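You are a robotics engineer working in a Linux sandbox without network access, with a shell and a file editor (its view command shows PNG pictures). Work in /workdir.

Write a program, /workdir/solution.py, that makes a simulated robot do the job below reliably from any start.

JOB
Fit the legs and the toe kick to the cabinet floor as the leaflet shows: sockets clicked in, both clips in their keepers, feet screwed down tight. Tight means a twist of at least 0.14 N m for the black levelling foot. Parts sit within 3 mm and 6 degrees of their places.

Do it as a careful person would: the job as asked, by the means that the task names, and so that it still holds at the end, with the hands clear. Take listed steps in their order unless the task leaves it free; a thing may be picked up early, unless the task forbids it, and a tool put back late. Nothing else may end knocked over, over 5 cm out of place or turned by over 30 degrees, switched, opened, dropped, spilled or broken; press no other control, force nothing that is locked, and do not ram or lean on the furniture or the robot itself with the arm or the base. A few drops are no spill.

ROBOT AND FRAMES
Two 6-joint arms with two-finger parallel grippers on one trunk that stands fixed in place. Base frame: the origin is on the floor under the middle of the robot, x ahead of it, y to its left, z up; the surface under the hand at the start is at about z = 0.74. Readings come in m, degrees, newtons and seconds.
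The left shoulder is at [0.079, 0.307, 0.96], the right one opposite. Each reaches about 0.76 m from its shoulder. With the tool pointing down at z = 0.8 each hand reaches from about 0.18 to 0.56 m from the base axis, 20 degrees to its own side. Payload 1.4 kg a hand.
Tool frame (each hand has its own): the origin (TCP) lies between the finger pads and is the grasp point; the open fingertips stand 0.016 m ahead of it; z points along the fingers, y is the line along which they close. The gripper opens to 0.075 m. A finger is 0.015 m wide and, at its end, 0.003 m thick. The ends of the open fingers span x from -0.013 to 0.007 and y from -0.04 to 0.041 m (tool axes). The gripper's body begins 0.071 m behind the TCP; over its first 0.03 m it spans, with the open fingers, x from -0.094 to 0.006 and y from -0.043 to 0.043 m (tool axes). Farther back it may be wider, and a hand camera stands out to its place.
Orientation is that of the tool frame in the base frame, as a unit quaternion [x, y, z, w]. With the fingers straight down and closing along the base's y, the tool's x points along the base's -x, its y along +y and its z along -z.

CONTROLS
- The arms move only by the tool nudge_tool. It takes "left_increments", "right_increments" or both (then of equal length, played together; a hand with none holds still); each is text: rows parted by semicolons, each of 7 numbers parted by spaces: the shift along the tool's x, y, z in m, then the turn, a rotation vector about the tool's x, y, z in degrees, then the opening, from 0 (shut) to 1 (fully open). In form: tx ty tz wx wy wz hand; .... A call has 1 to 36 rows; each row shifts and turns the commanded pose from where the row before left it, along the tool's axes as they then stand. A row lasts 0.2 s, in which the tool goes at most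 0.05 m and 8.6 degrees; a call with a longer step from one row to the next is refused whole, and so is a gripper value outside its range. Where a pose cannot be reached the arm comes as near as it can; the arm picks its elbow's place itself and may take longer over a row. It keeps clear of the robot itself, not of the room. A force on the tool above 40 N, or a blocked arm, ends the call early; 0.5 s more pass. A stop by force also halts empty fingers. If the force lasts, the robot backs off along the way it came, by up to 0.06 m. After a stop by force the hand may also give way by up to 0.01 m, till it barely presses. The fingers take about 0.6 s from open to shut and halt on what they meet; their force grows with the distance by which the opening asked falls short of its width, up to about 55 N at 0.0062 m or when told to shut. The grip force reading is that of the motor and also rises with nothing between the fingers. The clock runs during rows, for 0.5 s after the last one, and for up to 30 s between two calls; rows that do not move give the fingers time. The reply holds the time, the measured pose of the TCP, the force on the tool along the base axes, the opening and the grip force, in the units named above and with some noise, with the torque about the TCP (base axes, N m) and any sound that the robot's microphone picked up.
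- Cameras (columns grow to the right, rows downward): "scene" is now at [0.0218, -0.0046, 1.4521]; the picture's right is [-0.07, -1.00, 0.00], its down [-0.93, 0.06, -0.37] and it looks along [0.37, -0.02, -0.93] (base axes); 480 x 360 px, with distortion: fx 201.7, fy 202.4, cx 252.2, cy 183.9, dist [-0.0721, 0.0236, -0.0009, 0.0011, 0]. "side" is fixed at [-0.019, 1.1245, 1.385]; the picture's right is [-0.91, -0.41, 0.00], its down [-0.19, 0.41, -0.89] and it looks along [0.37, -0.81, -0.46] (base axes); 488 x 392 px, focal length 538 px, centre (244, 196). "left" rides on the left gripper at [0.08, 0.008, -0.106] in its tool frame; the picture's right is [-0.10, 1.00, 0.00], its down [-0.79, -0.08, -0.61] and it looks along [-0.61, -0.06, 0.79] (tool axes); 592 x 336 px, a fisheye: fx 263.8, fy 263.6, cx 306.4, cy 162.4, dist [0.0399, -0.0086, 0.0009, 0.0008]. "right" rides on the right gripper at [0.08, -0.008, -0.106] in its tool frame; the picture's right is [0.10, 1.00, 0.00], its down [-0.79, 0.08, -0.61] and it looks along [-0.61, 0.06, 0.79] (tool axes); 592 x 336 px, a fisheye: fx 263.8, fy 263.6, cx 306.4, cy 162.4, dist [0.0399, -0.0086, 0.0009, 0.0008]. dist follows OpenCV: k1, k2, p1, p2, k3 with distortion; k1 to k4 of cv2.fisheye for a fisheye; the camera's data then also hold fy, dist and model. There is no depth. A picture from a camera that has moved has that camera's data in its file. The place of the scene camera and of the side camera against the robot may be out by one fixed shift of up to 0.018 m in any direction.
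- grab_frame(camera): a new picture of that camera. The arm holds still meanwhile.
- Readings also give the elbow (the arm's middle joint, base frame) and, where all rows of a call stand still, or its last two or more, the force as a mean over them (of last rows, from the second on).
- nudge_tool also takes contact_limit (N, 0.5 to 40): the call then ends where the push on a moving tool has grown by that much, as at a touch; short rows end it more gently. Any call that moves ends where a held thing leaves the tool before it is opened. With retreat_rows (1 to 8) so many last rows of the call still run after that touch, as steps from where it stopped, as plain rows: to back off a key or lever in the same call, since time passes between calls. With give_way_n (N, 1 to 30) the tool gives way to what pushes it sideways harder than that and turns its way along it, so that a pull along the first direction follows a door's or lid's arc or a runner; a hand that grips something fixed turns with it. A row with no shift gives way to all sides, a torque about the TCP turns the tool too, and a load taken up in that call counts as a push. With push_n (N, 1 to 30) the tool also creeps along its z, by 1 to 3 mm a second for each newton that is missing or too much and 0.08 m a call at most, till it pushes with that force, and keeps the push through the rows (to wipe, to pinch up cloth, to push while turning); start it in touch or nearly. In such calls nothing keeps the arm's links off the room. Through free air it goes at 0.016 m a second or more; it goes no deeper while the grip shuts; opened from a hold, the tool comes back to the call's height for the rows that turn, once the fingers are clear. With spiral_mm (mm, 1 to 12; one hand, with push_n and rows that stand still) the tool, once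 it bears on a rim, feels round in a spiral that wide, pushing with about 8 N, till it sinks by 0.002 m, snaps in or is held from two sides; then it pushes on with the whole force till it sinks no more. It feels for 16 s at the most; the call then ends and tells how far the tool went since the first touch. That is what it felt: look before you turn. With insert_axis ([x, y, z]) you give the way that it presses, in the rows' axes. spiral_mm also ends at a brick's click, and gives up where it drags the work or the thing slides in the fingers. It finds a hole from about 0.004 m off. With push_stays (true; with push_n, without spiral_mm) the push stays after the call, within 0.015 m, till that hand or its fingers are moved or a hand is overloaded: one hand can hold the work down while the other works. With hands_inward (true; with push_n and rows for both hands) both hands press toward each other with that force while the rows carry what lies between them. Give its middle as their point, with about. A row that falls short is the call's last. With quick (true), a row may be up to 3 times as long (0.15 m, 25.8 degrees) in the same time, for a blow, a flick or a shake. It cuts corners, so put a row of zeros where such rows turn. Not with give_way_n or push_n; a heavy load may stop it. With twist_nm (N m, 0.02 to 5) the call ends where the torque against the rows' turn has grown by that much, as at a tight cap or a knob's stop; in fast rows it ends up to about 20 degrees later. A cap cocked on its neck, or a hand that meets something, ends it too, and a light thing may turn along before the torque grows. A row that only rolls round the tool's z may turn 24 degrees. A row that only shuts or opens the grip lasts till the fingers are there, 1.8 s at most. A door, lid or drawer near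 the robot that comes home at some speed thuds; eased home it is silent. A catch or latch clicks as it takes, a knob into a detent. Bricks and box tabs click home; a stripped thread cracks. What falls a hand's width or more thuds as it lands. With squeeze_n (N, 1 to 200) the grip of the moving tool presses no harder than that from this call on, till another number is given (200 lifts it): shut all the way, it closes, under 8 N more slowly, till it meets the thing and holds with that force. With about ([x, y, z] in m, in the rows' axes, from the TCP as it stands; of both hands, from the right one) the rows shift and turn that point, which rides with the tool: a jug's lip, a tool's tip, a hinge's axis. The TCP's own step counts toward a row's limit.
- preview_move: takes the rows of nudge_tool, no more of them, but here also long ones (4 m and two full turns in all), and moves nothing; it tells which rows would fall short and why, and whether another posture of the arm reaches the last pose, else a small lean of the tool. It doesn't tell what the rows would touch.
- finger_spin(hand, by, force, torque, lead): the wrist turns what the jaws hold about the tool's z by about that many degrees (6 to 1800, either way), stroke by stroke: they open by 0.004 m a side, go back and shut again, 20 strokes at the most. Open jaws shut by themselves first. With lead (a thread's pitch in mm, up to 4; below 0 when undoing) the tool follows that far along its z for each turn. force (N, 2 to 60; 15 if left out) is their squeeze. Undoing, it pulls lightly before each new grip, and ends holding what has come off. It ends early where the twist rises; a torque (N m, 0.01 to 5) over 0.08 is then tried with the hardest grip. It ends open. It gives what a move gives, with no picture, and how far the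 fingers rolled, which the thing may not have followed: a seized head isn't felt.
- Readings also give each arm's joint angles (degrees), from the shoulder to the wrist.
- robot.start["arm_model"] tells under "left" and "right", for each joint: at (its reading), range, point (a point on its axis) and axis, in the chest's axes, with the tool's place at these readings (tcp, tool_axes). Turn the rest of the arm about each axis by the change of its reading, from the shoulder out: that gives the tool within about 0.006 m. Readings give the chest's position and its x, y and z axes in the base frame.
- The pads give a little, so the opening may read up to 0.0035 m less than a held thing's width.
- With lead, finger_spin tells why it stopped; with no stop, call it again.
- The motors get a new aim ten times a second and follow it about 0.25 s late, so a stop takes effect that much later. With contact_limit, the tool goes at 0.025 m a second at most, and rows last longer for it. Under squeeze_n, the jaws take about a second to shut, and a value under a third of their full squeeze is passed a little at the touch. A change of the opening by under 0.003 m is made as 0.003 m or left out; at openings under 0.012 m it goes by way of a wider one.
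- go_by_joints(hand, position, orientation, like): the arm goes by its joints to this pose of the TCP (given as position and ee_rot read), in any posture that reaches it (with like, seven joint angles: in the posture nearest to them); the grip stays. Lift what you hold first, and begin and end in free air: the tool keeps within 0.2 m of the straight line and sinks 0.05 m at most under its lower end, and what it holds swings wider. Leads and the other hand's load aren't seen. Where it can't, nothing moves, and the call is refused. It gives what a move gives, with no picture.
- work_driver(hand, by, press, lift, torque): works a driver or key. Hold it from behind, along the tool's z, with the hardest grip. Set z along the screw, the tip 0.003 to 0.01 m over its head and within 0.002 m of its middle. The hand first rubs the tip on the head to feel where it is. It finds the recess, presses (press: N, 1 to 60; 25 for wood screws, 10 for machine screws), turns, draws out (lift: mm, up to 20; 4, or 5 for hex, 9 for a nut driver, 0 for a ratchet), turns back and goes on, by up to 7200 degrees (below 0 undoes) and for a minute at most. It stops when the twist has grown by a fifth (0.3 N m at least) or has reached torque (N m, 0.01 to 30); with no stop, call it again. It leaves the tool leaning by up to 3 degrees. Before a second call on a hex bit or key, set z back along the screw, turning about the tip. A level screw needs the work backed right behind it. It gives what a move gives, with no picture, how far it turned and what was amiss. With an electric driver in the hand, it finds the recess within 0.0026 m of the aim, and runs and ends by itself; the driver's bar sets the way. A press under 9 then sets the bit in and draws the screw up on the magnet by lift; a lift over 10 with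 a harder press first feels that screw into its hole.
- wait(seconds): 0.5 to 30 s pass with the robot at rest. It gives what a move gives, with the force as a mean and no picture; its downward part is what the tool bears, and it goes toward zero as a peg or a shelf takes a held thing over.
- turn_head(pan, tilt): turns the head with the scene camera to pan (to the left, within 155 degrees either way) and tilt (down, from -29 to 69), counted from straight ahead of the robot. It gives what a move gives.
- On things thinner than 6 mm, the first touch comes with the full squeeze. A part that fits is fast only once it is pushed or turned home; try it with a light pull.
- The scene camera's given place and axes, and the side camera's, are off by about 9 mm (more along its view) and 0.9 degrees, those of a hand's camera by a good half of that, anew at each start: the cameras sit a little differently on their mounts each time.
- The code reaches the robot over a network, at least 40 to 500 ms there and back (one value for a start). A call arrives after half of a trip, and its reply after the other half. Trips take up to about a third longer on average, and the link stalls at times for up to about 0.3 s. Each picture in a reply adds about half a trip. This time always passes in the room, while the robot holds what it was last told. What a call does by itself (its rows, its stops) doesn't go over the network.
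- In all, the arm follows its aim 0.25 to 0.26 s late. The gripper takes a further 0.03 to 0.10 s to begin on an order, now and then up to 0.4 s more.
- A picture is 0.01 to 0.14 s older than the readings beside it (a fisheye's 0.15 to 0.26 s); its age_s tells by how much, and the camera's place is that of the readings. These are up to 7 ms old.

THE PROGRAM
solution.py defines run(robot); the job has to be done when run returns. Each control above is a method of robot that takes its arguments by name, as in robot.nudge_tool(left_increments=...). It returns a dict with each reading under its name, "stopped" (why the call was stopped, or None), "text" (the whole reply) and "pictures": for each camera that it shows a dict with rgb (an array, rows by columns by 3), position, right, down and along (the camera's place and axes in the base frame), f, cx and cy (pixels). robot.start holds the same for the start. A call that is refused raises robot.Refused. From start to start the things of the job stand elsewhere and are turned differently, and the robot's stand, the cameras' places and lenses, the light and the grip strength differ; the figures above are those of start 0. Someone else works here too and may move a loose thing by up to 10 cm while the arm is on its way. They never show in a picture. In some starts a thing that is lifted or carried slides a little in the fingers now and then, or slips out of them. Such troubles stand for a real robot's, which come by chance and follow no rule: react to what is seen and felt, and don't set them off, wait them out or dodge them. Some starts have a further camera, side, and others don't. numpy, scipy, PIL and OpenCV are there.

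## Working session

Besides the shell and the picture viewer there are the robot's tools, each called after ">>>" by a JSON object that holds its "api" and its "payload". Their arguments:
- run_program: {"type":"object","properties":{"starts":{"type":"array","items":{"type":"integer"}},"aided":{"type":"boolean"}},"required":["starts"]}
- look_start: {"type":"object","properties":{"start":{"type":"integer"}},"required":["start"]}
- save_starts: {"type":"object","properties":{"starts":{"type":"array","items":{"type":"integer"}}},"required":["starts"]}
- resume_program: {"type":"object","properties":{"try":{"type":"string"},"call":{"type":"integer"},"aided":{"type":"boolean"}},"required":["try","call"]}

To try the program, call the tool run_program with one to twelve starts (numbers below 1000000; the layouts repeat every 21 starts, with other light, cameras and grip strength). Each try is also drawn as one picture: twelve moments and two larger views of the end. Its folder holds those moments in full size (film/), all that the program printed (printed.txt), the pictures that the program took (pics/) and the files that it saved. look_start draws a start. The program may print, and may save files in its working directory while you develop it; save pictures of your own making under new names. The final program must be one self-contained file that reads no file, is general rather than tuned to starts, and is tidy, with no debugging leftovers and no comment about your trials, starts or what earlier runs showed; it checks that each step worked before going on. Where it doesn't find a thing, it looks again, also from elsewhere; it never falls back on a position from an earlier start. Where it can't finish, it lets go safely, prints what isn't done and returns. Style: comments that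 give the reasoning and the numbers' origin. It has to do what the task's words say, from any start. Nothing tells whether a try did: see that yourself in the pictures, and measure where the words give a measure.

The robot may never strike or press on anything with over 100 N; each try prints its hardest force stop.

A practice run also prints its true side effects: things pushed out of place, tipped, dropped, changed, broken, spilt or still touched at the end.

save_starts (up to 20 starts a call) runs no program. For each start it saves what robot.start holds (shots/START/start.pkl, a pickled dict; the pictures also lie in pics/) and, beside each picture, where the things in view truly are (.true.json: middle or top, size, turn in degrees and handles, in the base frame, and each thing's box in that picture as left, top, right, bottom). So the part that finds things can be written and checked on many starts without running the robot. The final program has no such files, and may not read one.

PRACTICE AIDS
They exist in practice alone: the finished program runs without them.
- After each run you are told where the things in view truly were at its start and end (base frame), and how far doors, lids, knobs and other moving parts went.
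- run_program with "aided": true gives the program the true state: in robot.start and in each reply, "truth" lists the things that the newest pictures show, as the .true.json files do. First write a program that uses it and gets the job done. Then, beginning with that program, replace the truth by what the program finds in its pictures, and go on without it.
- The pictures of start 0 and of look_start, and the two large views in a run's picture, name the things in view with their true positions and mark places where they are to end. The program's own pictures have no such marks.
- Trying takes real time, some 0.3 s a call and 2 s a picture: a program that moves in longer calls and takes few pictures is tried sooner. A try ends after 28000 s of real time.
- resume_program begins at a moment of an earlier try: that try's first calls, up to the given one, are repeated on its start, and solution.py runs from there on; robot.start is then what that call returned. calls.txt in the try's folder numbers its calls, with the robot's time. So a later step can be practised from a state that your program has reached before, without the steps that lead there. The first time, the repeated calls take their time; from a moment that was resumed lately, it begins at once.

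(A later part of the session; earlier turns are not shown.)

```bash
cd /workdir && ls && wc -l src/* && cp -r src src_072 && cat t84.py
```

```text
__pycache__
b1.py
b2.py
b3.py
b4.py
b5.py
build.py
c1.py
c2.py
c3.py
cam.py
core.py
d1.py
d2.py
dev.py
drops.py
e1.py
e2.py
e3.py
e4.py
e5.py
e6.py
e7.py
e8.py
e9.py
ed.py
ed1.py
ed10.py
ed11.py
ed12.py
ed13.py
ed14.py
ed15.py
ed16.py
ed17.py
ed18.py
ed19.py
ed2.py
ed20.py
ed21.py
ed22.py
ed23.py
ed24.py
ed25.py
ed26.py
ed27.py
ed28.py
ed29.py
ed3.py
ed30.py
ed31.py
ed32.py
ed4.py
ed5.py
ed6.py
ed7.py
ed8.py
ed9.py
fs.py
g.sh
hooks.py
kin.py
lg.sh
lint.py
mont.py
mv.py
mv2.py
pics
pm.py
rect.py
rs.py
rs2.py
runs
rv.py
sf.py
shapefit.py
shapes.py
sheet.py
shots
solution.py
src
src_031
src_038
src_040
src_047
src_048b
src_053
src_067
src_070
src_v1
st.py
start0
survey.gz
t1.py
t10.py
t11.py
t12.py
t13.py
t14.py
t2.py
t20.py
t21.py
t22.py
t23.py
t24.py
t25.py
t3.py
t30.py
t31.py
t32.py
t33.py
t34.py
t35.py
t36.py
t37.py
t38.py
t39.py
t4.py
t40.py
t41.py
t42.py
t43.py
t44.py
t45.py
t46.py
t47.py
t48.py
t49.py
t5.py
t50.py
t51.py
t52.py
t53.py
t54.py
t55.py
t56.py
t57.py
t58.py
t6.py
t60.py
t61.py
t62.py
t63.py
t64.py
t65.py
t66.py
t67.py
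t68.py
t69.py
t7.py
t70.py
t71.py
t72.py
t73.py
t74.py
t75.py
t76.py
t77.py
t78.py
t79.py
t8.py
t80.py
t81.py
t82.py
t83.py
t84.py
t9.py
tmp
tp.py
u1.py
u2.py
u3.py
u4.py
up.py
ut.py
vis.py
z.py
zc.py
   196 src/p1_geometry.py
   194 src/p2_shapes.py
   336 src/p3_vision.py
   161 src/p4_kinds.py
   570 src/p5_world.py
   248 src/p6_arm.py
   108 src/p7_survey.py
   292 src/p8_plan.py
   695 src/p9_job.py
  2800 total
# mat tone by the old rule and by the pair of peaks, over many cameras
import glob,os,cv2,numpy as np,pickle,sys
np.set_printoptions(precision=2,suppress=True,linewidth=200)
def tones(f):
    rgb=cv2.imread(f)[:,:,::-1].astype(np.float32)
    logs=np.log(cv2.GaussianBlur(rgb,(0,0),0.6)+8); t=np.stack([logs.mean(-1),logs[...,0]-logs[...,1],logs[...,2]-logs[...,1]],-1)
    t[...,1:]=cv2.GaussianBlur(t[...,1:],(0,0),0.7); return t[::3,::3].reshape(-1,3)
def old(t):
    g=(t[:,1]+t[:,2]<-0.14)&(abs(t[:,1]-t[:,2])<0.22); return np.median(t[g],0),g.mean()
def new(t):
    t=t[t[:,0]>3.2]
    H=np.histogram2d(t[:,1],t[:,2],100,[[-0.5,0.5]]*2)[0]; H=cv2.GaussianBlur(H,(0,0),2)
    s=H*np.roll(H,(-11,-13),(0,1)); c=np.array(np.unravel_index(s.argmax(),s.shape))/100-0.495
    g=np.linalg.norm(t[:,1:]-c,axis=1)<0.06; m=np.median(t[g],0)
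    n=np.linalg.norm(t[:,1:]-c-[0.115,0.135],axis=1)<0.06
    return m,g.mean(),np.median(t[n],0)-m
rows=[]
for d in sorted(glob.glob('shots/*')):
    for cam in('scene','left','right'):
        t=tones(f'{d}/pics/000_{cam}.png'); o,n=old(t),new(t); rows.append((d,cam,*o,*n))
pickle.dump(rows,open('tmp/tones.pkl','wb'))
for cam in('scene','left','right'):
    R=[r for r in rows if r[1]==cam]; M=np.array([r[4] for r in R]); N=np.array([r[6] for r in R])
    print(cam,len(R),'mat',M.mean(0),M.std(0),M.min(0),M.max(0),'neutral-mat',N.mean(0),N.std(0),N.min(0),N.max(0))
for r in rows:
    if np.linalg.norm((r[2]-r[4])[1:])>0.025: print(r[0],r[1],r[2],'%.2f'%r[3],r[4],'%.2f'%r[5],r[6])
```

```bash
cd /workdir && cat src/p3_vision.py
```

```text
# ---------------------------------------------------------------------------------- pictures
# A tone is log brightness, log red/green and log blue/green. Counted from the tone of the
# green mat it hardly changes with light or camera. Middle and width of each class, measured:

TONES = np.array([[0, 0, 0], [0.45, 0.29, -0.18], [-0.85, 0.115, 0.135], [0, 0.11, 0.14],
                  [-0.4, -0.33, 0.52], [-0.5, 0.24, 0.11], [0.9, 0.13, 0.12], [-0.5, 0.115, 0.135]])
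TONE_WIDTHS = np.array([[0.5, 0.05, 0.05], [0.5, 0.06, 0.08], [0.4, 0.05, 0.05], [0.35, 0.05, 0.05],
                        [0.7, 0.14, 0.13], [0.45, 0.05, 0.05], [0.3, 0.05, 0.06]])
# Colour differences are small but steady, so they weigh more in an edge than brightness.
TONE_WEIGHT = np.array([1, 2.5, 2], np.float32)
# Blur and rounded edges make every part look smaller by so many pixels all round.
ROUNDED = 0.35


def lookup(image, uv):
    """The image's values at an array of points."""
    flat = uv.reshape(-1, 2).astype(np.float32)
    rows = np.vstack([flat, np.zeros((-len(flat) % 512, 2), np.float32)]).reshape(-1, 512, 2)
    values = cv2.remap(image, rows, None, cv2.INTER_LINEAR, borderMode=cv2.BORDER_REPLICATE)
    return values.reshape((-1,) + image.shape[2:])[:len(flat)].reshape(uv.shape[:-1] + image.shape[2:])


def disc(radius):
    return cv2.getStructuringElement(cv2.MORPH_ELLIPSE, (2 * radius + 1,) * 2)


def camera_pose(picture):
    u, _, vt = np.linalg.svd(np.c_[picture["right"], picture["down"], picture["along"]])
    pose = shift(picture["position"])
    pose[:3, :3] = u @ vt
    return pose


class View:
    """A picture with its lens. Given is the camera's pose as told, pose as calibrated."""

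    def __init__(self, picture, mat=None):
        self.rgb = picture["rgb"].astype(np.float32)
        self.size = np.array(self.rgb.shape[1::-1])
        self.focal = np.array([picture["f"], picture.get("fy", picture["f"])])
        self.centre = np.array([picture["cx"], picture["cy"]])
        self.fisheye = picture.get("model") == "fisheye"
        self.dist = np.array(picture.get("dist", np.zeros(5)), float)
        self.pose = self.given = camera_pose(picture)

        logs = np.log(cv2.GaussianBlur(self.rgb, (0, 0), 0.6) + 8)
        tone = np.stack([logs.mean(-1), logs[..., 0] - logs[..., 1], logs[..., 2] - logs[..., 1]], -1)
        self.tone = tone * TONE_WEIGHT
        tone[..., 1:] = cv2.GaussianBlur(tone[..., 1:], (0, 0), 0.7)
        red, blue = tone[::3, ::3, 1], tone[::3, ::3, 2]
        green = (red + blue < -0.14) & (np.abs(red - blue) < 0.22)
        # Close to the panel too little of the mat shows; then the camera's last value serves.
        self.mat = np.median(tone[::3, ::3][green], 0) if mat is None or green.mean() > 0.06 else mat
        tone -= self.mat
        odds = np.stack([-((tone - t.astype(np.float32)) ** 2) @ (0.5 / w ** 2).astype(np.float32)
                         for t, w in zip(TONES, TONE_WIDTHS)])
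        odds = np.exp(np.maximum(odds - odds.max(0), -30))
        self.classes = odds / odds.sum(0)
        self.cache = {}

    def likeness(self, shape):
        return np.tensordot(shape.looks, self.classes, 1)

    def layers(self, shape, blur):
        """Tone, and likeness to the shape's colour as a fourth layer."""
        key = (shape.looks.tobytes(), blur)
        if key not in self.cache:
            self.cache[key] = (cv2.GaussianBlur(self.layers(shape, 0), (0, 0), blur) if blur
                               else np.dstack([self.tone, self.likeness(shape)]))
        return self.cache[key]

    def pixels(self, points):
        """Where points of the camera's frame show."""
        k, xy = self.dist, points[..., :2]
        if self.fisheye:
            r = norm(xy) + 1e-12
            a = np.arctan2(r, points[..., 2])
            flat = xy * (a * np.polyval([*k[3::-1], 1], np.minimum(a * a, 2)) / r)[..., None]
        else:
            xy = xy / np.maximum(points[..., 2:], 0.05)
            r2 = np.minimum((xy ** 2).sum(-1, keepdims=True), 2.5)
            flat = xy * (np.polyval([k[4], k[1], k[0], 1], r2) + 2 * xy @ k[[3, 2], None]) \
                + r2 * k[[3, 2]]
        return flat * self.focal + self.centre

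    def rays(self, uv):
        """Unit rays through pixels, in the camera's frame."""
        wanted = (uv - self.centre) / self.focal
        flat = wanted
        for _ in range(6):
            r = norm(flat)[..., None] + 1e-12
            ray = np.concatenate([flat * np.sin(r) / r, np.cos(r)] if self.fisheye
                                 else [flat, np.ones_like(r)], -1)
            flat = flat + wanted - (self.pixels(ray) - self.centre) / self.focal
        return unit(ray)

    def show(self, points):
        """Where points of the base frame show."""
        return self.pixels(carry(inverse(self.pose), points))

    def on_level(self, uv, z):
        """Where the rays through pixels meet a level plane."""
        rays = self.rays(uv) @ self.pose[:3, :3].T
        return self.pose[:3, 3] + rays * (z - self.pose[2, 3]) / np.minimum(rays[..., 2:], -0.02)

    def inside(self, uv, margin=4):
        within = np.all((uv > margin) & (uv < self.size - 1 - margin), -1)
        # The fisheye's picture circle ends about 290 px from its centre.
        return within & (norm(uv - self.centre) < 289 - margin) if self.fisheye else within

    def silhouette(self, shape, X, corner=(0, 0), size=None):
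        """Mask of a shape at X (camera frame), in the whole picture or a window of it."""
        mask = np.zeros(tuple(self.size if size is None else size)[::-1], np.uint8)
        for solid in shape.solids:
            points = carry(X, solid.points)
            uv = self.pixels(points[points[:, 2] > 0]) - corner
            if len(uv) > 2:
                cv2.fillConvexPoly(mask, cv2.convexHull(np.round(uv * 8).astype(np.int32)), 1, shift=3)
        return mask

    def cover(self, bodies, margin):
        """Mask of what the bodies cover, with a margin of some pixels."""
        if "rays" not in self.cache:
            self.cache["rays"] = self.rays(np.dstack(np.meshgrid(*(np.arange(0.5, n, 2) for n in self.size))))
        rays = self.cache["rays"]
        mask = np.uint8(cast(bodies, rays.reshape(-1, 3))[2] >= 0).reshape(rays.shape[:2])
        return cv2.dilate(np.kron(mask, np.ones((2, 2), np.uint8)), disc(margin)) > 0


class Outline:
    """Points on the edges that a shape at X (camera frame) shows among other bodies."""

    def __init__(self, view, shape, X, others, clear):
        R, eye = X[:3, :3], inverse(X)[:3, 3]
        step = max(2 * norm(carry(X, shape.middle)) / view.focal[0], shape.radius / 70)
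        runs = [run for solid in shape.solids for run in solid.edges(eye, step)]
        local, tangent = (np.vstack(part) for part in zip(*runs))
        points = carry(X, local)
        uv = view.pixels(points)
        m = view.inside(uv) & (points[:, 2] > 0.02)
        local, tangent, points, uv = local[m], tangent[m], points[m], uv[m]
        along = (view.pixels(points + 1e-4 * tangent @ R.T) - uv) / 1e-4
        weight = np.minimum(norm(along) * step / 2, 2)
        along = unit(along)
        across = along[:, ::-1] * [1, -1]

        # A ray just to either side tells whether the edge is seen, and what meets there.
        rays = view.rays(np.vstack([uv + across / 4, uv - across / 4]))
        depth, stuff, who, normal = (a.reshape((2, len(uv)) + a.shape[1:])
                                     for a in cast([(shape, X), *others], rays))
        distance = norm(points)
        pixel = distance / view.focal[0]
        same = stuff[0] == stuff[1]
        seen = (depth.min(0) > distance - 4 * pixel) \
            & ((who == 0) & (np.abs(depth - distance) < 6 * pixel)).any(0) \
            & ~(same & ((normal[0] * normal[1]).sum(-1) > 0.9) & (np.ptp(depth, axis=0) < 0.004))
        # What stands in front is not known exactly, so keep some pixels clear of it.
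        k = np.flatnonzero(seen)
        around = np.vstack([uv[k] + clear * v[k] for v in (across, -across, along, -along)])
        seen[k] = cast(others, view.rays(around))[0].reshape(4, -1).min(0) > distance[k] - 0.004

        # Against the unknown background the shape's own colour has to end; between two known
        # stuffs the tone has to step their way; at a crease any step will do, but counts less.
        contrast = (TONES[stuff[0]] - TONES[stuff[1]]) * TONE_WEIGHT
        self.inward = ((who[1] < 0).astype(float) - (who[0] < 0))[seen]
        self.own = ((who[0] == 0).astype(float) - (who[1] == 0))[seen]
        self.signed = (norm(contrast) > 0.55)[seen] & (self.inward == 0)
        self.contrast = unit(contrast)[seen]
        self.weight = weight[seen] * np.where(self.signed | (self.inward != 0), 1, 0.4)
        self.uv, self.across, self.local = uv[seen], across[seen], local[seen]
        # How each point moves in the picture with a twist of the shape.
        slide = np.stack([view.pixels(points[seen] + 1e-5 * axis) - self.uv for axis in R.T], -1) / 1e-5
        self.motion = np.concatenate([slide, np.cross(self.local[:, None], slide)], -1)
        self.normal_motion = np.einsum("ni,nik->nk", self.across, self.motion)

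    def evidence(self, steps, some=slice(None)):
        """How well steps of the four layers, across the edge, suit the points."""
        size = norm(steps[..., :3])
        signed = 1.5 * (steps[..., :3] * self.contrast[some]).sum(-1) - 0.5 * size
        inward = self.inward[some]
        return np.where(inward != 0, size * np.clip(3 * steps[..., 3] * inward, 0, 1),
                        np.where(self.signed[some], np.maximum(signed, 0), size))

    def snap(self, view, shape, reach):
        """Offset to the best edge within reach of each point, and its strength from 0 to 1."""
        at = np.arange(-reach - 1, reach + 1.01, 0.25)
        uv = self.uv + at[:, None, None] * self.across
        along = self.across[:, ::-1] * [1, -1]

        def steps(image):
            profile = sum(lookup(image, uv + k * along) for k in (-1, 0, 1)) / 3
            return profile[8:] - profile[:-8]

        at, e = at[4:-4, None], self.evidence(steps(view.layers(shape, 0)))
        peak = np.zeros(e.shape, bool)
        peak[1:-1] = (e[1:-1] >= e[:-2]) & (e[1:-1] > e[2:])
        value = peak * e / (e + 0.15) * np.exp(-0.5 * (at / reach) ** 2)
        best = value.argmax(0), np.arange(len(self.uv))
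        # The logarithm pulls an edge to its dark side, so the place comes from plain values.
        plain = steps(view.rgb)
        plain = (plain * unit(plain[best])).sum(-1) * (np.abs(at - at[best[0], 0]) < 1.01)
        top = np.maximum(plain - 0.7 * plain.max(0), 0) + 1e-9
        offset = (top * at).sum(0) / top.sum(0) - ROUNDED * self.own
        return offset, (value[best] > 0) * e[best] ** 2 / (e[best] ** 2 + 0.012)


class Fit:
    """The pose X (camera frame) near a guess at which a shape's outline suits the picture.

    Quality is the share of the outline that lies on edges, support that share's length in
    points, info the inverse covariance that the picture alone gives.
    """

    def __init__(self, view, shape, guess, cov, others=(), clear=2, seed=0):
        self.view, self.shape, self.guess, self.cov = view, shape, guess, cov
        self.others, self.clear = others, clear
        values, vectors = np.linalg.eigh(cov)
        # The search runs in z, which is counted in standard deviations of the guess.
        self.scale = vectors * np.sqrt(np.maximum(values, 0))
        self.quality = self.support = self.score = 0
        self.info = np.zeros((6, 6))
        if self.move(np.zeros(6)) and self.search(np.random.default_rng(seed)):
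            self.refine()

    def move(self, z):
        self.z, self.X = z, self.guess @ twist(self.scale @ z)
        self.outline = Outline(self.view, self.shape, self.X, self.others, self.clear)
        return len(self.outline.uv) >= 10

    def search(self, rng):
        """Random search, coarse to fine, on ever less blurred pictures."""
        o = self.outline
        moves = o.normal_motion @ self.scale
        values, axes = np.linalg.eigh(moves.T @ (moves * o.weight[:, None]) / o.weight.sum())
        pixels = np.sqrt(np.maximum(values, 1e-9))
        reach, count = 1.3 * pixels[-1], 800
        while reach > 1:
            o = self.outline
            blur = float(np.clip(np.round(reach / 2) / 2, 1, 4))
            image = self.view.layers(self.shape, blur)
            some = slice(None, None, 1 + len(o.uv) // 150)
            motion, side = (o.motion[some] @ self.scale).reshape(-1, 6).T, blur * o.across[some]

            def value(dz):
                uv = o.uv[some] + (dz @ motion).reshape(len(dz), -1, 2)
                e = o.evidence(lookup(image, uv + side) - lookup(image, uv - side), some)
                return (e / (e + 0.25)) @ o.weight[some] / o.weight[some].sum() \
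                    - 0.004 * ((self.z + dz) ** 2).sum(1)

            width = np.minimum(1.2, reach / pixels) * (pixels > blur / 2)
            tries = np.vstack([np.zeros(6), rng.normal(size=(count, 6)) * width @ axes.T])
            for narrow in (1, 0.5):
                best = tries[np.argsort(-value(tries))[:6]]
                near = rng.normal(size=(180, 6)) * np.minimum(width, narrow * blur / pixels) @ axes.T
                tries = np.vstack([best, np.repeat(best, 30, 0) + near])
            if not self.move(self.z + tries[value(tries).argmax()]):
                return False
            reach, count = reach / 3, 250
        return True

    def refine(self):
        """Robust least squares on the distances to the nearest edges."""
        for reach in (2.5, 1.75, 1.75):
            o = self.outline
            offset, strength = o.snap(self.view, self.shape, reach)
            moves, dz = o.normal_motion @ self.scale, np.zeros(6)
            for width in (1.5, 1, 0.7, 0.7):
                w = 1.5 * o.weight * strength / (1 + ((offset - moves @ dz) / width) ** 2) ** 2
                dz = np.linalg.solve(moves.T @ (moves * w[:, None]) + np.eye(6),
                                     moves.T @ (w * offset) - self.z)
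            if reach < 2 and np.abs(moves @ dz).max() < 0.4:
                self.z = self.z + dz
                self.X = self.guess @ twist(self.scale @ self.z)
                break
            if not self.move(self.z + dz):
                return
        self.support = o.weight @ (strength * np.exp(-0.5 * ((offset - moves @ dz) / 0.8) ** 2))
        self.quality = self.support / o.weight.sum()
        self.score = self.quality - 0.003 * self.z @ self.z
        self.info = o.normal_motion.T @ (o.normal_motion * w[:, None])

    def colours(self):
        """Of the pixels that the shape should cover: the share that has its colours, the share
        that nothing hides, and how much of their shading its faces explain."""
        view, shape = self.view, self.shape
        uv = np.argwhere(view.silhouette(shape, self.X))[:, ::-1]
        uv = uv[view.inside(uv)]
        uv = uv[::1 + len(uv) // 900]
        rays = view.rays(uv.astype(float))
        depth, stuff, who, normal = cast([(shape, self.X)], rays)
        seen = (who == 0) & (depth < cast(self.others, rays)[0] + 0.002)
        if seen.sum() < 8:
            return 0, 0, 0
        classes, tone = (layer[uv[seen, 1], uv[seen, 0]] for layer in (view.classes.transpose(1, 2, 0), view.tone))
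        # Only where the shape has several stuffs does it matter which lies where.
        right = np.where(stuff[seen] == WOOD, classes[:, WOOD] + 0.4 * classes[:, BROWN],
                         classes @ shape.looks - shape.looks[WOOD] * classes[:, WOOD])
        # Pixels on the outline are mixed with the background and say nothing of the shading.
        pure = (right > 0.9) & (cv2.erode(view.silhouette(shape, self.X), disc(2))[uv[seen, 1], uv[seen, 0]] > 0)
        faces, light = np.c_[normal[seen][pure], np.ones(pure.sum())], tone[pure, 0]
        shading = 1 - (light - faces @ np.linalg.lstsq(faces, light, rcond=None)[0]).var() / (light.var() + 1e-4) \
            if pure.sum() > 30 else 0
        return right.mean(), seen.sum() / (who == 0).sum(), shading

    def scanned(self, changes):
        """This fit, or a better one after one of some changes to its pose: those that move too
        little of the outline for the search to notice. It has to gain some edge points."""
        def gain(change):
            outline = Outline(self.view, self.shape, self.X @ change, self.others, self.clear)
            if len(outline.uv) < 10:
                return -np.inf
            offset, strength = outline.snap(self.view, self.shape, 1.75)
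            return outline.weight @ (strength * np.exp(-0.5 * (offset / 0.8) ** 2) - 0.4)

        if not len(changes):
            return self
        best = max(changes, key=gain)
        if gain(best) < gain(LEVEL) + 1:
            return self
        fit = Fit(self.view, self.shape, self.X @ best, self.cov / 4, self.others, self.clear)
        fit.cov = self.cov
        return fit if fit.quality > self.quality - 0.03 else self

    def narrowed(self):
        """What is left of the guess's covariance; neighbouring points share their errors."""
        return np.linalg.solve(self.cov @ self.info / 3 + np.eye(6), self.cov)


def best_fit(view, shape, guess, cov, others=(), clear=2, enough=0.62):
    """A fit that is repeated with other random draws unless it is plainly good."""
    fits = []
    while len(fits) < 3 and not (fits and max(f.score for f in fits) > enough):
        fits.append(Fit(view, shape, guess, cov, others, clear, seed=len(fits)))
    return max(fits, key=lambda f: f.score)
```

```bash
cd /workdir && cat src/p8_plan.py
```

```text
# ---------------------------------------------------------------------------------- planning

HOVER = 0.05
# By how much the fingers stand wider than the part as they come and go.
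GAPE = 0.014
# The cost of keeping none, one, ... all of the clearances from the things around.
CROWDING = np.array([np.inf, 5, 1.6, 0.6, 0.2, 0])
# What has to be free around a panel that is moved, and around a part that is hard to get at.
PANEL_ROOM = Shape([box((-200, 200), (-135, 135), (0, 99), BLACK)], DARK)
HAND_ROOM = Shape([Tube((0, 0), 150, (0, 99), BLACK)], DARK)


class Access:
    """For a part at a pose: what each grasp (columns) costs each arm (rows), and its tool pose."""

    def __init__(self, arms, kind, pose, obstacles, lift=HOVER, bias=Arm.shyness):
        self.pose, self.widths = pose, kind.widths
        tools = pose @ kind.alike[:, None] @ kind.grasps
        lean = 180 - tilt(tools)
        costs = np.full((len(arms),) + lean.shape, np.inf)
        for cost, arm in zip(costs, arms):
            near = np.nonzero(lean < 62)
            q = arm.joints_at(tools[near])
            room = np.minimum(joint_room(q), joint_room(arm.joints_at(shift(lift * UP) @ tools[near])))
            # The wrist is soft, so a leaning tool presses badly; at the end of a range it
            # cannot correct its place.
            value = (lean[near] / 30) ** 2 + 6 / np.maximum(room, 1) + (q[:, 5] / 200) ** 2
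            for width in np.unique(kind.widths):
                k = np.flatnonzero((room > 2) & (kind.widths[near[1]] == width))
                chosen = near[0][k], near[1][k]
                cost[chosen] = value[k] + CROWDING[arm.clearance(tools[chosen], width + GAPE, obstacles)]
            cost += bias(arm, tools)
        self.costs = costs.min(1)
        self.tools = tools[costs.argmin(1), np.arange(len(kind.grasps))]


class Move:
    """One pick and place: the tool's poses at both ends, and where the part is to be."""

    def __init__(self, arms, thing, start, target, costs):
        self.index = np.unravel_index(costs.argmin(), costs.shape)
        self.thing, self.arm, self.cost = thing, arms[self.index[0]], costs[self.index]
        self.pick, self.place, self.target = start.tools[self.index], target.tools[self.index], target.pose
        self.width, self.final = start.widths[self.index[1]], False
        # Fingers that go down beside the board come along their own line, to keep clear of it.
        self.way_up = -self.pick[:3, 2] / -self.pick[2, 2] if thing.kind is BOARDS else UP
        self.top = carry(start.pose, thing.kind.points)[:, 2].max() - carry(self.pick, FINGER_POINTS)[:, 2].min()
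        self.hover = self.raised(max(HOVER, self.top + 0.02))

    def raised(self, height):
        return shift(height * self.way_up) @ self.pick


class Drag(Move):
    """A way to bring nearer a part that no grasp reaches. The fingertips nip its near end and
    lift it a little or, with no width between them, hook into it and draw it along."""

    def __init__(self, arm, thing, pick, width, cost, obstacles):
        self.arm, self.thing, self.pick, self.width, self.final = arm, thing, pick, width, False
        points, tip = carry(thing.pose, thing.kind.points), carry(pick, FINGERTIP)
        self.way_up, self.top, lift = UP, points[:, 2].max() - tip[2], 0.025 * (width > 0)
        self.hover = shift(0.035 * UP) @ pick @ shift(-0.03 * UP)
        inward = (shoulder(arm.side) - tip) * [1, 1, 0]
        ways = carry(rot(2, np.arange(-60, 61, 15)), np.outer(np.arange(0.01, 0.145, 0.01), unit(inward)))
        gains = norm(inward) - norm(inward - ways)
        if not width:
            # A hook that goes sideways slips out.
            gains *= unit(ways) @ unit(pick[:3, 2] * [1, 1, 0]) < -0.7

        def room(height):
            shifts = shift(ways.reshape(-1, 3) + height * UP)
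            hand = arm.clearance(shifts @ pick, width, obstacles) * (joint_room(arm.joints_at(shifts @ pick)) > 0.5)
            return np.minimum(obstacles.level(carry(shifts, points), -0.006), hand).reshape(gains.shape)

        gains /= 1 + CROWDING[np.minimum.accumulate(room(lift), 1)] / 4 + CROWDING[room(0)] / 2
        i, k = np.unravel_index(gains.argmax(), gains.shape)
        self.way = ways[i, k]
        self.track = shift([0 * UP, lift * UP, *(ways[i, :k + 1] + lift * UP), self.way]) @ pick
        self.cost = 30 + cost - 60 * gains.max() if gains.max() > 0.015 else np.inf


def cheapest(complaint, *choices):
    """The cheapest move in the first of the choices that has one that can be made."""
    for moves in choices:
        best = min(moves, key=lambda move: move.cost, default=None)
        if best is not None and np.isfinite(best.cost):
            return best
    raise Trouble(complaint)


def nipped(tool, points):
    """The tool's pose centred on the points that lie between its fingers, their width, and the
    risk that they slip out: the contacts should face each other, with nothing wider just beyond."""
    x, y, z = 1000 * carry(inverse(tool), points).T
    sections = np.array(FINGER_SECTIONS)[::-1]
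    back, front = (np.interp(z, sections[:, 0], sections[:, k]) for k in (1, 2))
    held, beyond = ((z < 13.5 + more) & (x > back - more) & (x < front + more) for more in (-1, 5))
    if held.sum() < 6 or not 15 < np.ptp(y[held]) < 55:
        return tool, 0, np.inf
    low, high = y[held].min(), y[held].max()
    one, other = (np.c_[x, z][held & (np.abs(y - side) < 1)] for side in (low, high))
    skew = cKDTree(one).query(other)[0].min() / (high - low)
    flare, depth = np.ptp(y[beyond]) - (high - low), 13.5 - z[held].min()
    risk = 8 * skew + flare + 12 / depth if skew < 0.35 and flare < 3.5 else np.inf
    return tool @ shift(mm(0, (low + high) / 2, 0)), (high - low) / 1000, risk


class Planner(Survey):
    # The move that is being prepared, and what it costs to give it up.
    intent = None

    def seats(self, kind):
        """Poses of the fitted parts in the panel's frame."""
        if kind is BOARDS:
            return [shift(mm(0, -99.8, 0))]
        height = {SOCKETS: 0, LEGS: 6, CLIPS: 22, FEET: 84 - 14.6}[kind]
        return [shift(mm(x, y, height)) for x, y in SOCKET_PLACES[-kind.count:]]

    def spots(self, thing, heights, reserved=()):
        """Free, level places where a part can be put down to be taken in another way: upright or,
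        as the hand may not be able to right it in one go, overturned no farther than it is.
        Reserved are shapes, with their poses, that have to stay free."""
        kind, found = thing.kind, []
        rests = [R for R, _ in kind.poses(15 if kind is BOARDS else 45)
                 if not 1 < tilt(R) < 85 and tilt(R) < tilt(thing.pose) + 15]
        floor = np.where(self.mat, heights, 9).astype(np.float32)
        for seat in self.seats(SOCKETS):
            stamp(floor, Shape([box((-50, 50), (-40, 40), (0, 99), BLACK)], DARK), self.panel @ seat)
        for shape, pose in [(BOARD, self.panel @ self.seats(BOARDS)[0]), *reserved]:
            stamp(floor, shape, pose)
        points = grid((200, 640), (-480, 480), (0, 0), 20)
        for R in rests:
            outline, taken = carry(R, kind.points)[::3], []
            around = np.vstack([outline + step for step in grid((-14, 14), (-14, 14), (0, 0), 14)])
            under = floor[cells(points[:, None] + around)]
            # The middle of the table first, as both hands reach it.
            for k in sorted(np.flatnonzero(np.ptp(under, axis=1) < 0.002),
                            key=lambda k: norm(points[k] - [0.38, 0, 0])):
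                if under[k].max() < self.support(points[k]) + 0.002 and len(taken) < 14 \
                        and all(norm(points[k] - p) > 0.085 for p in taken):
                    taken.append(points[k])
                    found.append(shift(points[k] + self.support(points[k]) * UP) @ R)
        return found

    def heights_when_fitted(self, thing):
        """The heights around a loose part by the time at which it will be wanted."""
        heights = self.heights([thing])
        for kind in LEAFLET_ORDER[:LEAFLET_ORDER.index(thing.kind) + 1]:
            for seat in self.seats(kind) if kind is not BOARDS or thing.kind is not BOARDS else ():
                stamp(heights, kind.shape, self.panel @ seat)
        return heights

    def access(self, thing, heights=None):
        """The grasps of a loose part where it lies. If the fixtures leave room for none, the
        fingers have to open less and use up the margin with which these were mapped."""
        heights = self.heights([thing]) if heights is None else heights
        for closer in (0, 2, 4):
            obstacles = Obstacles(np.where(heights > self.fixed, heights, cv2.erode(self.fixed, disc(closer))))
            access = Access(self.arms.values(), thing.kind, thing.pose, obstacles, bias=self.reluctance)
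            access.costs += 4 * closer
            if np.isfinite(access.costs).any():
                break
        return access

    def reluctance(self, arm, tools):
        """A hand on its way to a part keeps to its plan unless another is far better."""
        if self.intent is None:
            return arm.shyness(tools)
        move, loyalty = self.intent
        change = 10 * norm((tools - move.pick)[..., :3, 3]) + norm((tools - move.pick)[..., :3, :3]).max(-1)
        return arm.shyness(tools) + loyalty * np.minimum(change + (arm is not move.arm), 1)

    def plan_aside(self, thing, reserved=()):
        """The cheapest move of a part, loose or held, to some free spot near it."""
        arm, heights = thing.holder, self.heights([thing])
        arms = [arm] if arm else list(self.arms.values())
        kind = thing.kind.held_as(thing.X, arm.load_width) if arm else thing.kind
        start, obstacles, moves = None if arm else self.access(thing), Obstacles(self.heights_when_fitted(thing)), []
        # The long board may have no other room than that from which it was taken.
        for X in self.spots(thing, heights, reserved) + ([arm.load_from] if arm and thing.kind is BOARDS else []):
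            stage = Access(arms, kind, X, obstacles)
            effort = 5 * norm(X[:3, 3] - thing.middle) + (norm(stage.tools - arm.pose).max(-1) if arm else start.costs)
            moves.append(Move(arms, thing, start or stage, stage, stage.costs + kind.costs + effort))
        return cheapest(f"there is no way to put the {kind.name} aside", moves, () if arm else self.drags(thing))

    def lies_on(self, thing, kind, seat):
        """Whether a thing lies on a part's seat (base frame) or within a finger's breadth of it."""
        points = carry(thing.pose, thing.kind.points)
        points = points[points[:, 2] > self.panel[2, 3] + 0.005]
        return cKDTree(carry(seat, kind.points)[:, :2]).query(points[:, :2])[0].min(initial=1) < 0.015

    def goal(self, kind, seat, heights):
        """The grasps at a seat, and what each costs for the fitting itself."""
        goal = Access(self.arms.values(), kind, seat, Obstacles(heights), kind.stroke + 0.025)
        # Beyond 30 degrees of lean the wrist gives way so much under a push that parts jam.
        return goal, (2 * goal.costs + np.maximum(150 - tilt(goal.tools), 0) / 2 + kind.blindness
                      + np.where(kind.costs > 1, np.inf, kind.costs))

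    def panel_way(self):
        """The shift of the panel, if any is needed, that brings the toe kick's place within reach."""
        def cost(nearer):
            return self.goal(BOARDS, shift([-nearer, 0, 0]) @ self.panel @ self.seats(BOARDS)[0], self.fixed)[1].min()

        def rubbing(way):
            track = carry(shift(np.outer((0.3, 0.6, 1), way)) @ self.panel, grid((-195, 195), (-120, 120), (0, 0), 5))
            return (self.fixed[cells(track)] > TABLE + 0.005).sum() + 500 * abs(way[1])

        # These costs stand for some 25 and 15 degrees of lean. The soft arms pull 12 mm short.
        if cost(0) < 4.5:
            return None
        nearer = 0.012 + next((d for d in np.arange(0.01, 0.13, 0.01) if cost(d) < 3.3), 0.13)
        return min((np.array([-nearer, y, 0]) for y in np.arange(-0.03, 0.031, 0.005)), key=rubbing)

    def plan(self, kind, seat):
        """The first move of the cheapest way to bring one of the loose parts to its seat."""
        arms = list(self.arms.values())
        # A part of this kind that lies on the seat has to be the one, or it would be in the way.
        things = [thing for thing in self.loose(kind) if self.lies_on(thing, kind, seat)] or self.loose(kind)
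        if not things:
            raise Trouble(f"no {kind.name} is to be found")
        goal, to_go = self.goal(kind, seat, self.heights(things if len(things) == 1 else ()))
        if not np.isfinite(to_go).any():
            raise Trouble(f"no hand reaches the seat of the {kind.name}")
        starts, moves = {}, []
        for thing in things:
            start = starts[thing] = self.access(thing)
            moves.append(Move(arms, thing, start, goal, start.costs + to_go))
            moves[-1].final = True
        if moves and min(move.cost for move in moves) < to_go.min() + 5:
            return min(moves, key=lambda move: move.cost)

        # Putting a part down on the way costs 4; an overturned clip may need that several times.
        for thing, start in starts.items():
            if not np.isfinite(start.costs).any():
                continue
            heights = self.heights([thing])
            obstacles = Obstacles(heights)
            stages = [Access(arms, kind, X, obstacles) for X in self.spots(thing, heights)]
            onward = to_go
            for _ in range(6):
                values = [stage.costs + kind.costs + 4 + (stage.costs + onward).min() for stage in stages]
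                onward = np.min([to_go, *values], 0)
            moves += [Move(arms, thing, start, stage, start.costs + value) for stage, value in zip(stages, values)]
            if min(move.cost for move in moves) < to_go.min() + 10:
                break
        return cheapest(f"no {kind.name} can be taken", moves, itertools.chain(*map(self.drags, things)),
                        itertools.chain(*map(self.clearing, things)))

    def clearing(self, thing):
        """The way to put aside the nearest loose part that may keep the hands from a thing."""
        outline = cKDTree(carry(thing.pose, thing.kind.points)[:, :2])
        gaps = {other: outline.query(carry(other.pose, other.kind.points)[:, :2])[0].min()
                for other in self.loose() if other is not thing}
        for other in sorted((other for other in gaps if gaps[other] < 0.1), key=gaps.get):
            with contextlib.suppress(Trouble):
                yield self.plan_aside(other, [(HAND_ROOM, shift(thing.middle))])
                return

    def drags(self, thing):
        """The most promising ways to drag a small part that lies far out."""
        arm = min(self.arms.values(), key=lambda arm: norm(thing.middle - shoulder(arm.side)))
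        x, y, _ = thing.middle - shoulder(arm.side)
        if np.hypot(x, y) < 0.55 or thing.kind is BOARDS:
            return
        points = carry(thing.pose, np.vstack([run[0] for solid in thing.kind.shape.solids
                                              for run in solid.edges(UP, 0.0015)]))
        floor, holds, obstacles = points[:, 2].min(), [], Obstacles(self.heights([thing]))
        for heading, lean in itertools.product(np.degrees(np.arctan2(y, x)) + np.arange(-24, 25, 8), range(32, 69, 3)):
            # A nip that fails shoots the part farther out, so a hole is the better hold.
            # On its side the hand reaches 2 cm farther.
            if thing.kind is SOCKETS and tilt(thing.pose) < 45 or thing.kind is CLIPS and abs(thing.pose[2, 2]) > 0.9:
                # In a ring the tip stays short of the middle, as the finger lies on the near rim.
                hole = carry(thing.pose, mm(0, 0, 22)) - 0.008 * UP if thing.kind is SOCKETS else \
                    carry(shift([*thing.pose[:2, 3], floor]) @ rot(2, heading), mm(-4, 0, 11))
                holds += [(tool, 0, lean / 6) for tool in
                          hand_pose(hole, heading, lean) @ rot(2, [90, -90]) @ shift(mm(2, 0, 0) - FINGERTIP)]
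                continue
            for roll, height in itertools.product(range(-60, 61, 15), np.arange(0.008, 0.033, 0.004)):
                tips = carry(shift([*thing.middle[:2], floor + height]) @ rot(2, heading), grid((8, -34), (0, 0), (0, 0), 2))
                tools = hand_pose(tips, heading, lean) @ rot(2, roll) @ shift(-FINGERTIP)
                # As far in as the arm reaches.
                holds += [nipped(tool, points) for tool in tools[joint_room(arm.joints_at(tools)) > 1][:1]]
        rated = []
        for tool, width, risk in holds:
            room = joint_room(arm.joints_at(tool)) if np.isfinite(risk) else 0
            if room > 0.5:
                risk += 2 / room + CROWDING[arm.clearance(tool[None], width + GAPE, obstacles)[0]]
                rated += [(tool, width, risk + self.reluctance(arm, tool))] * bool(np.isfinite(risk))
        for hold in sorted(rated, key=lambda hold: hold[2])[:12]:
            yield Drag(arm, thing, *hold, obstacles)
```

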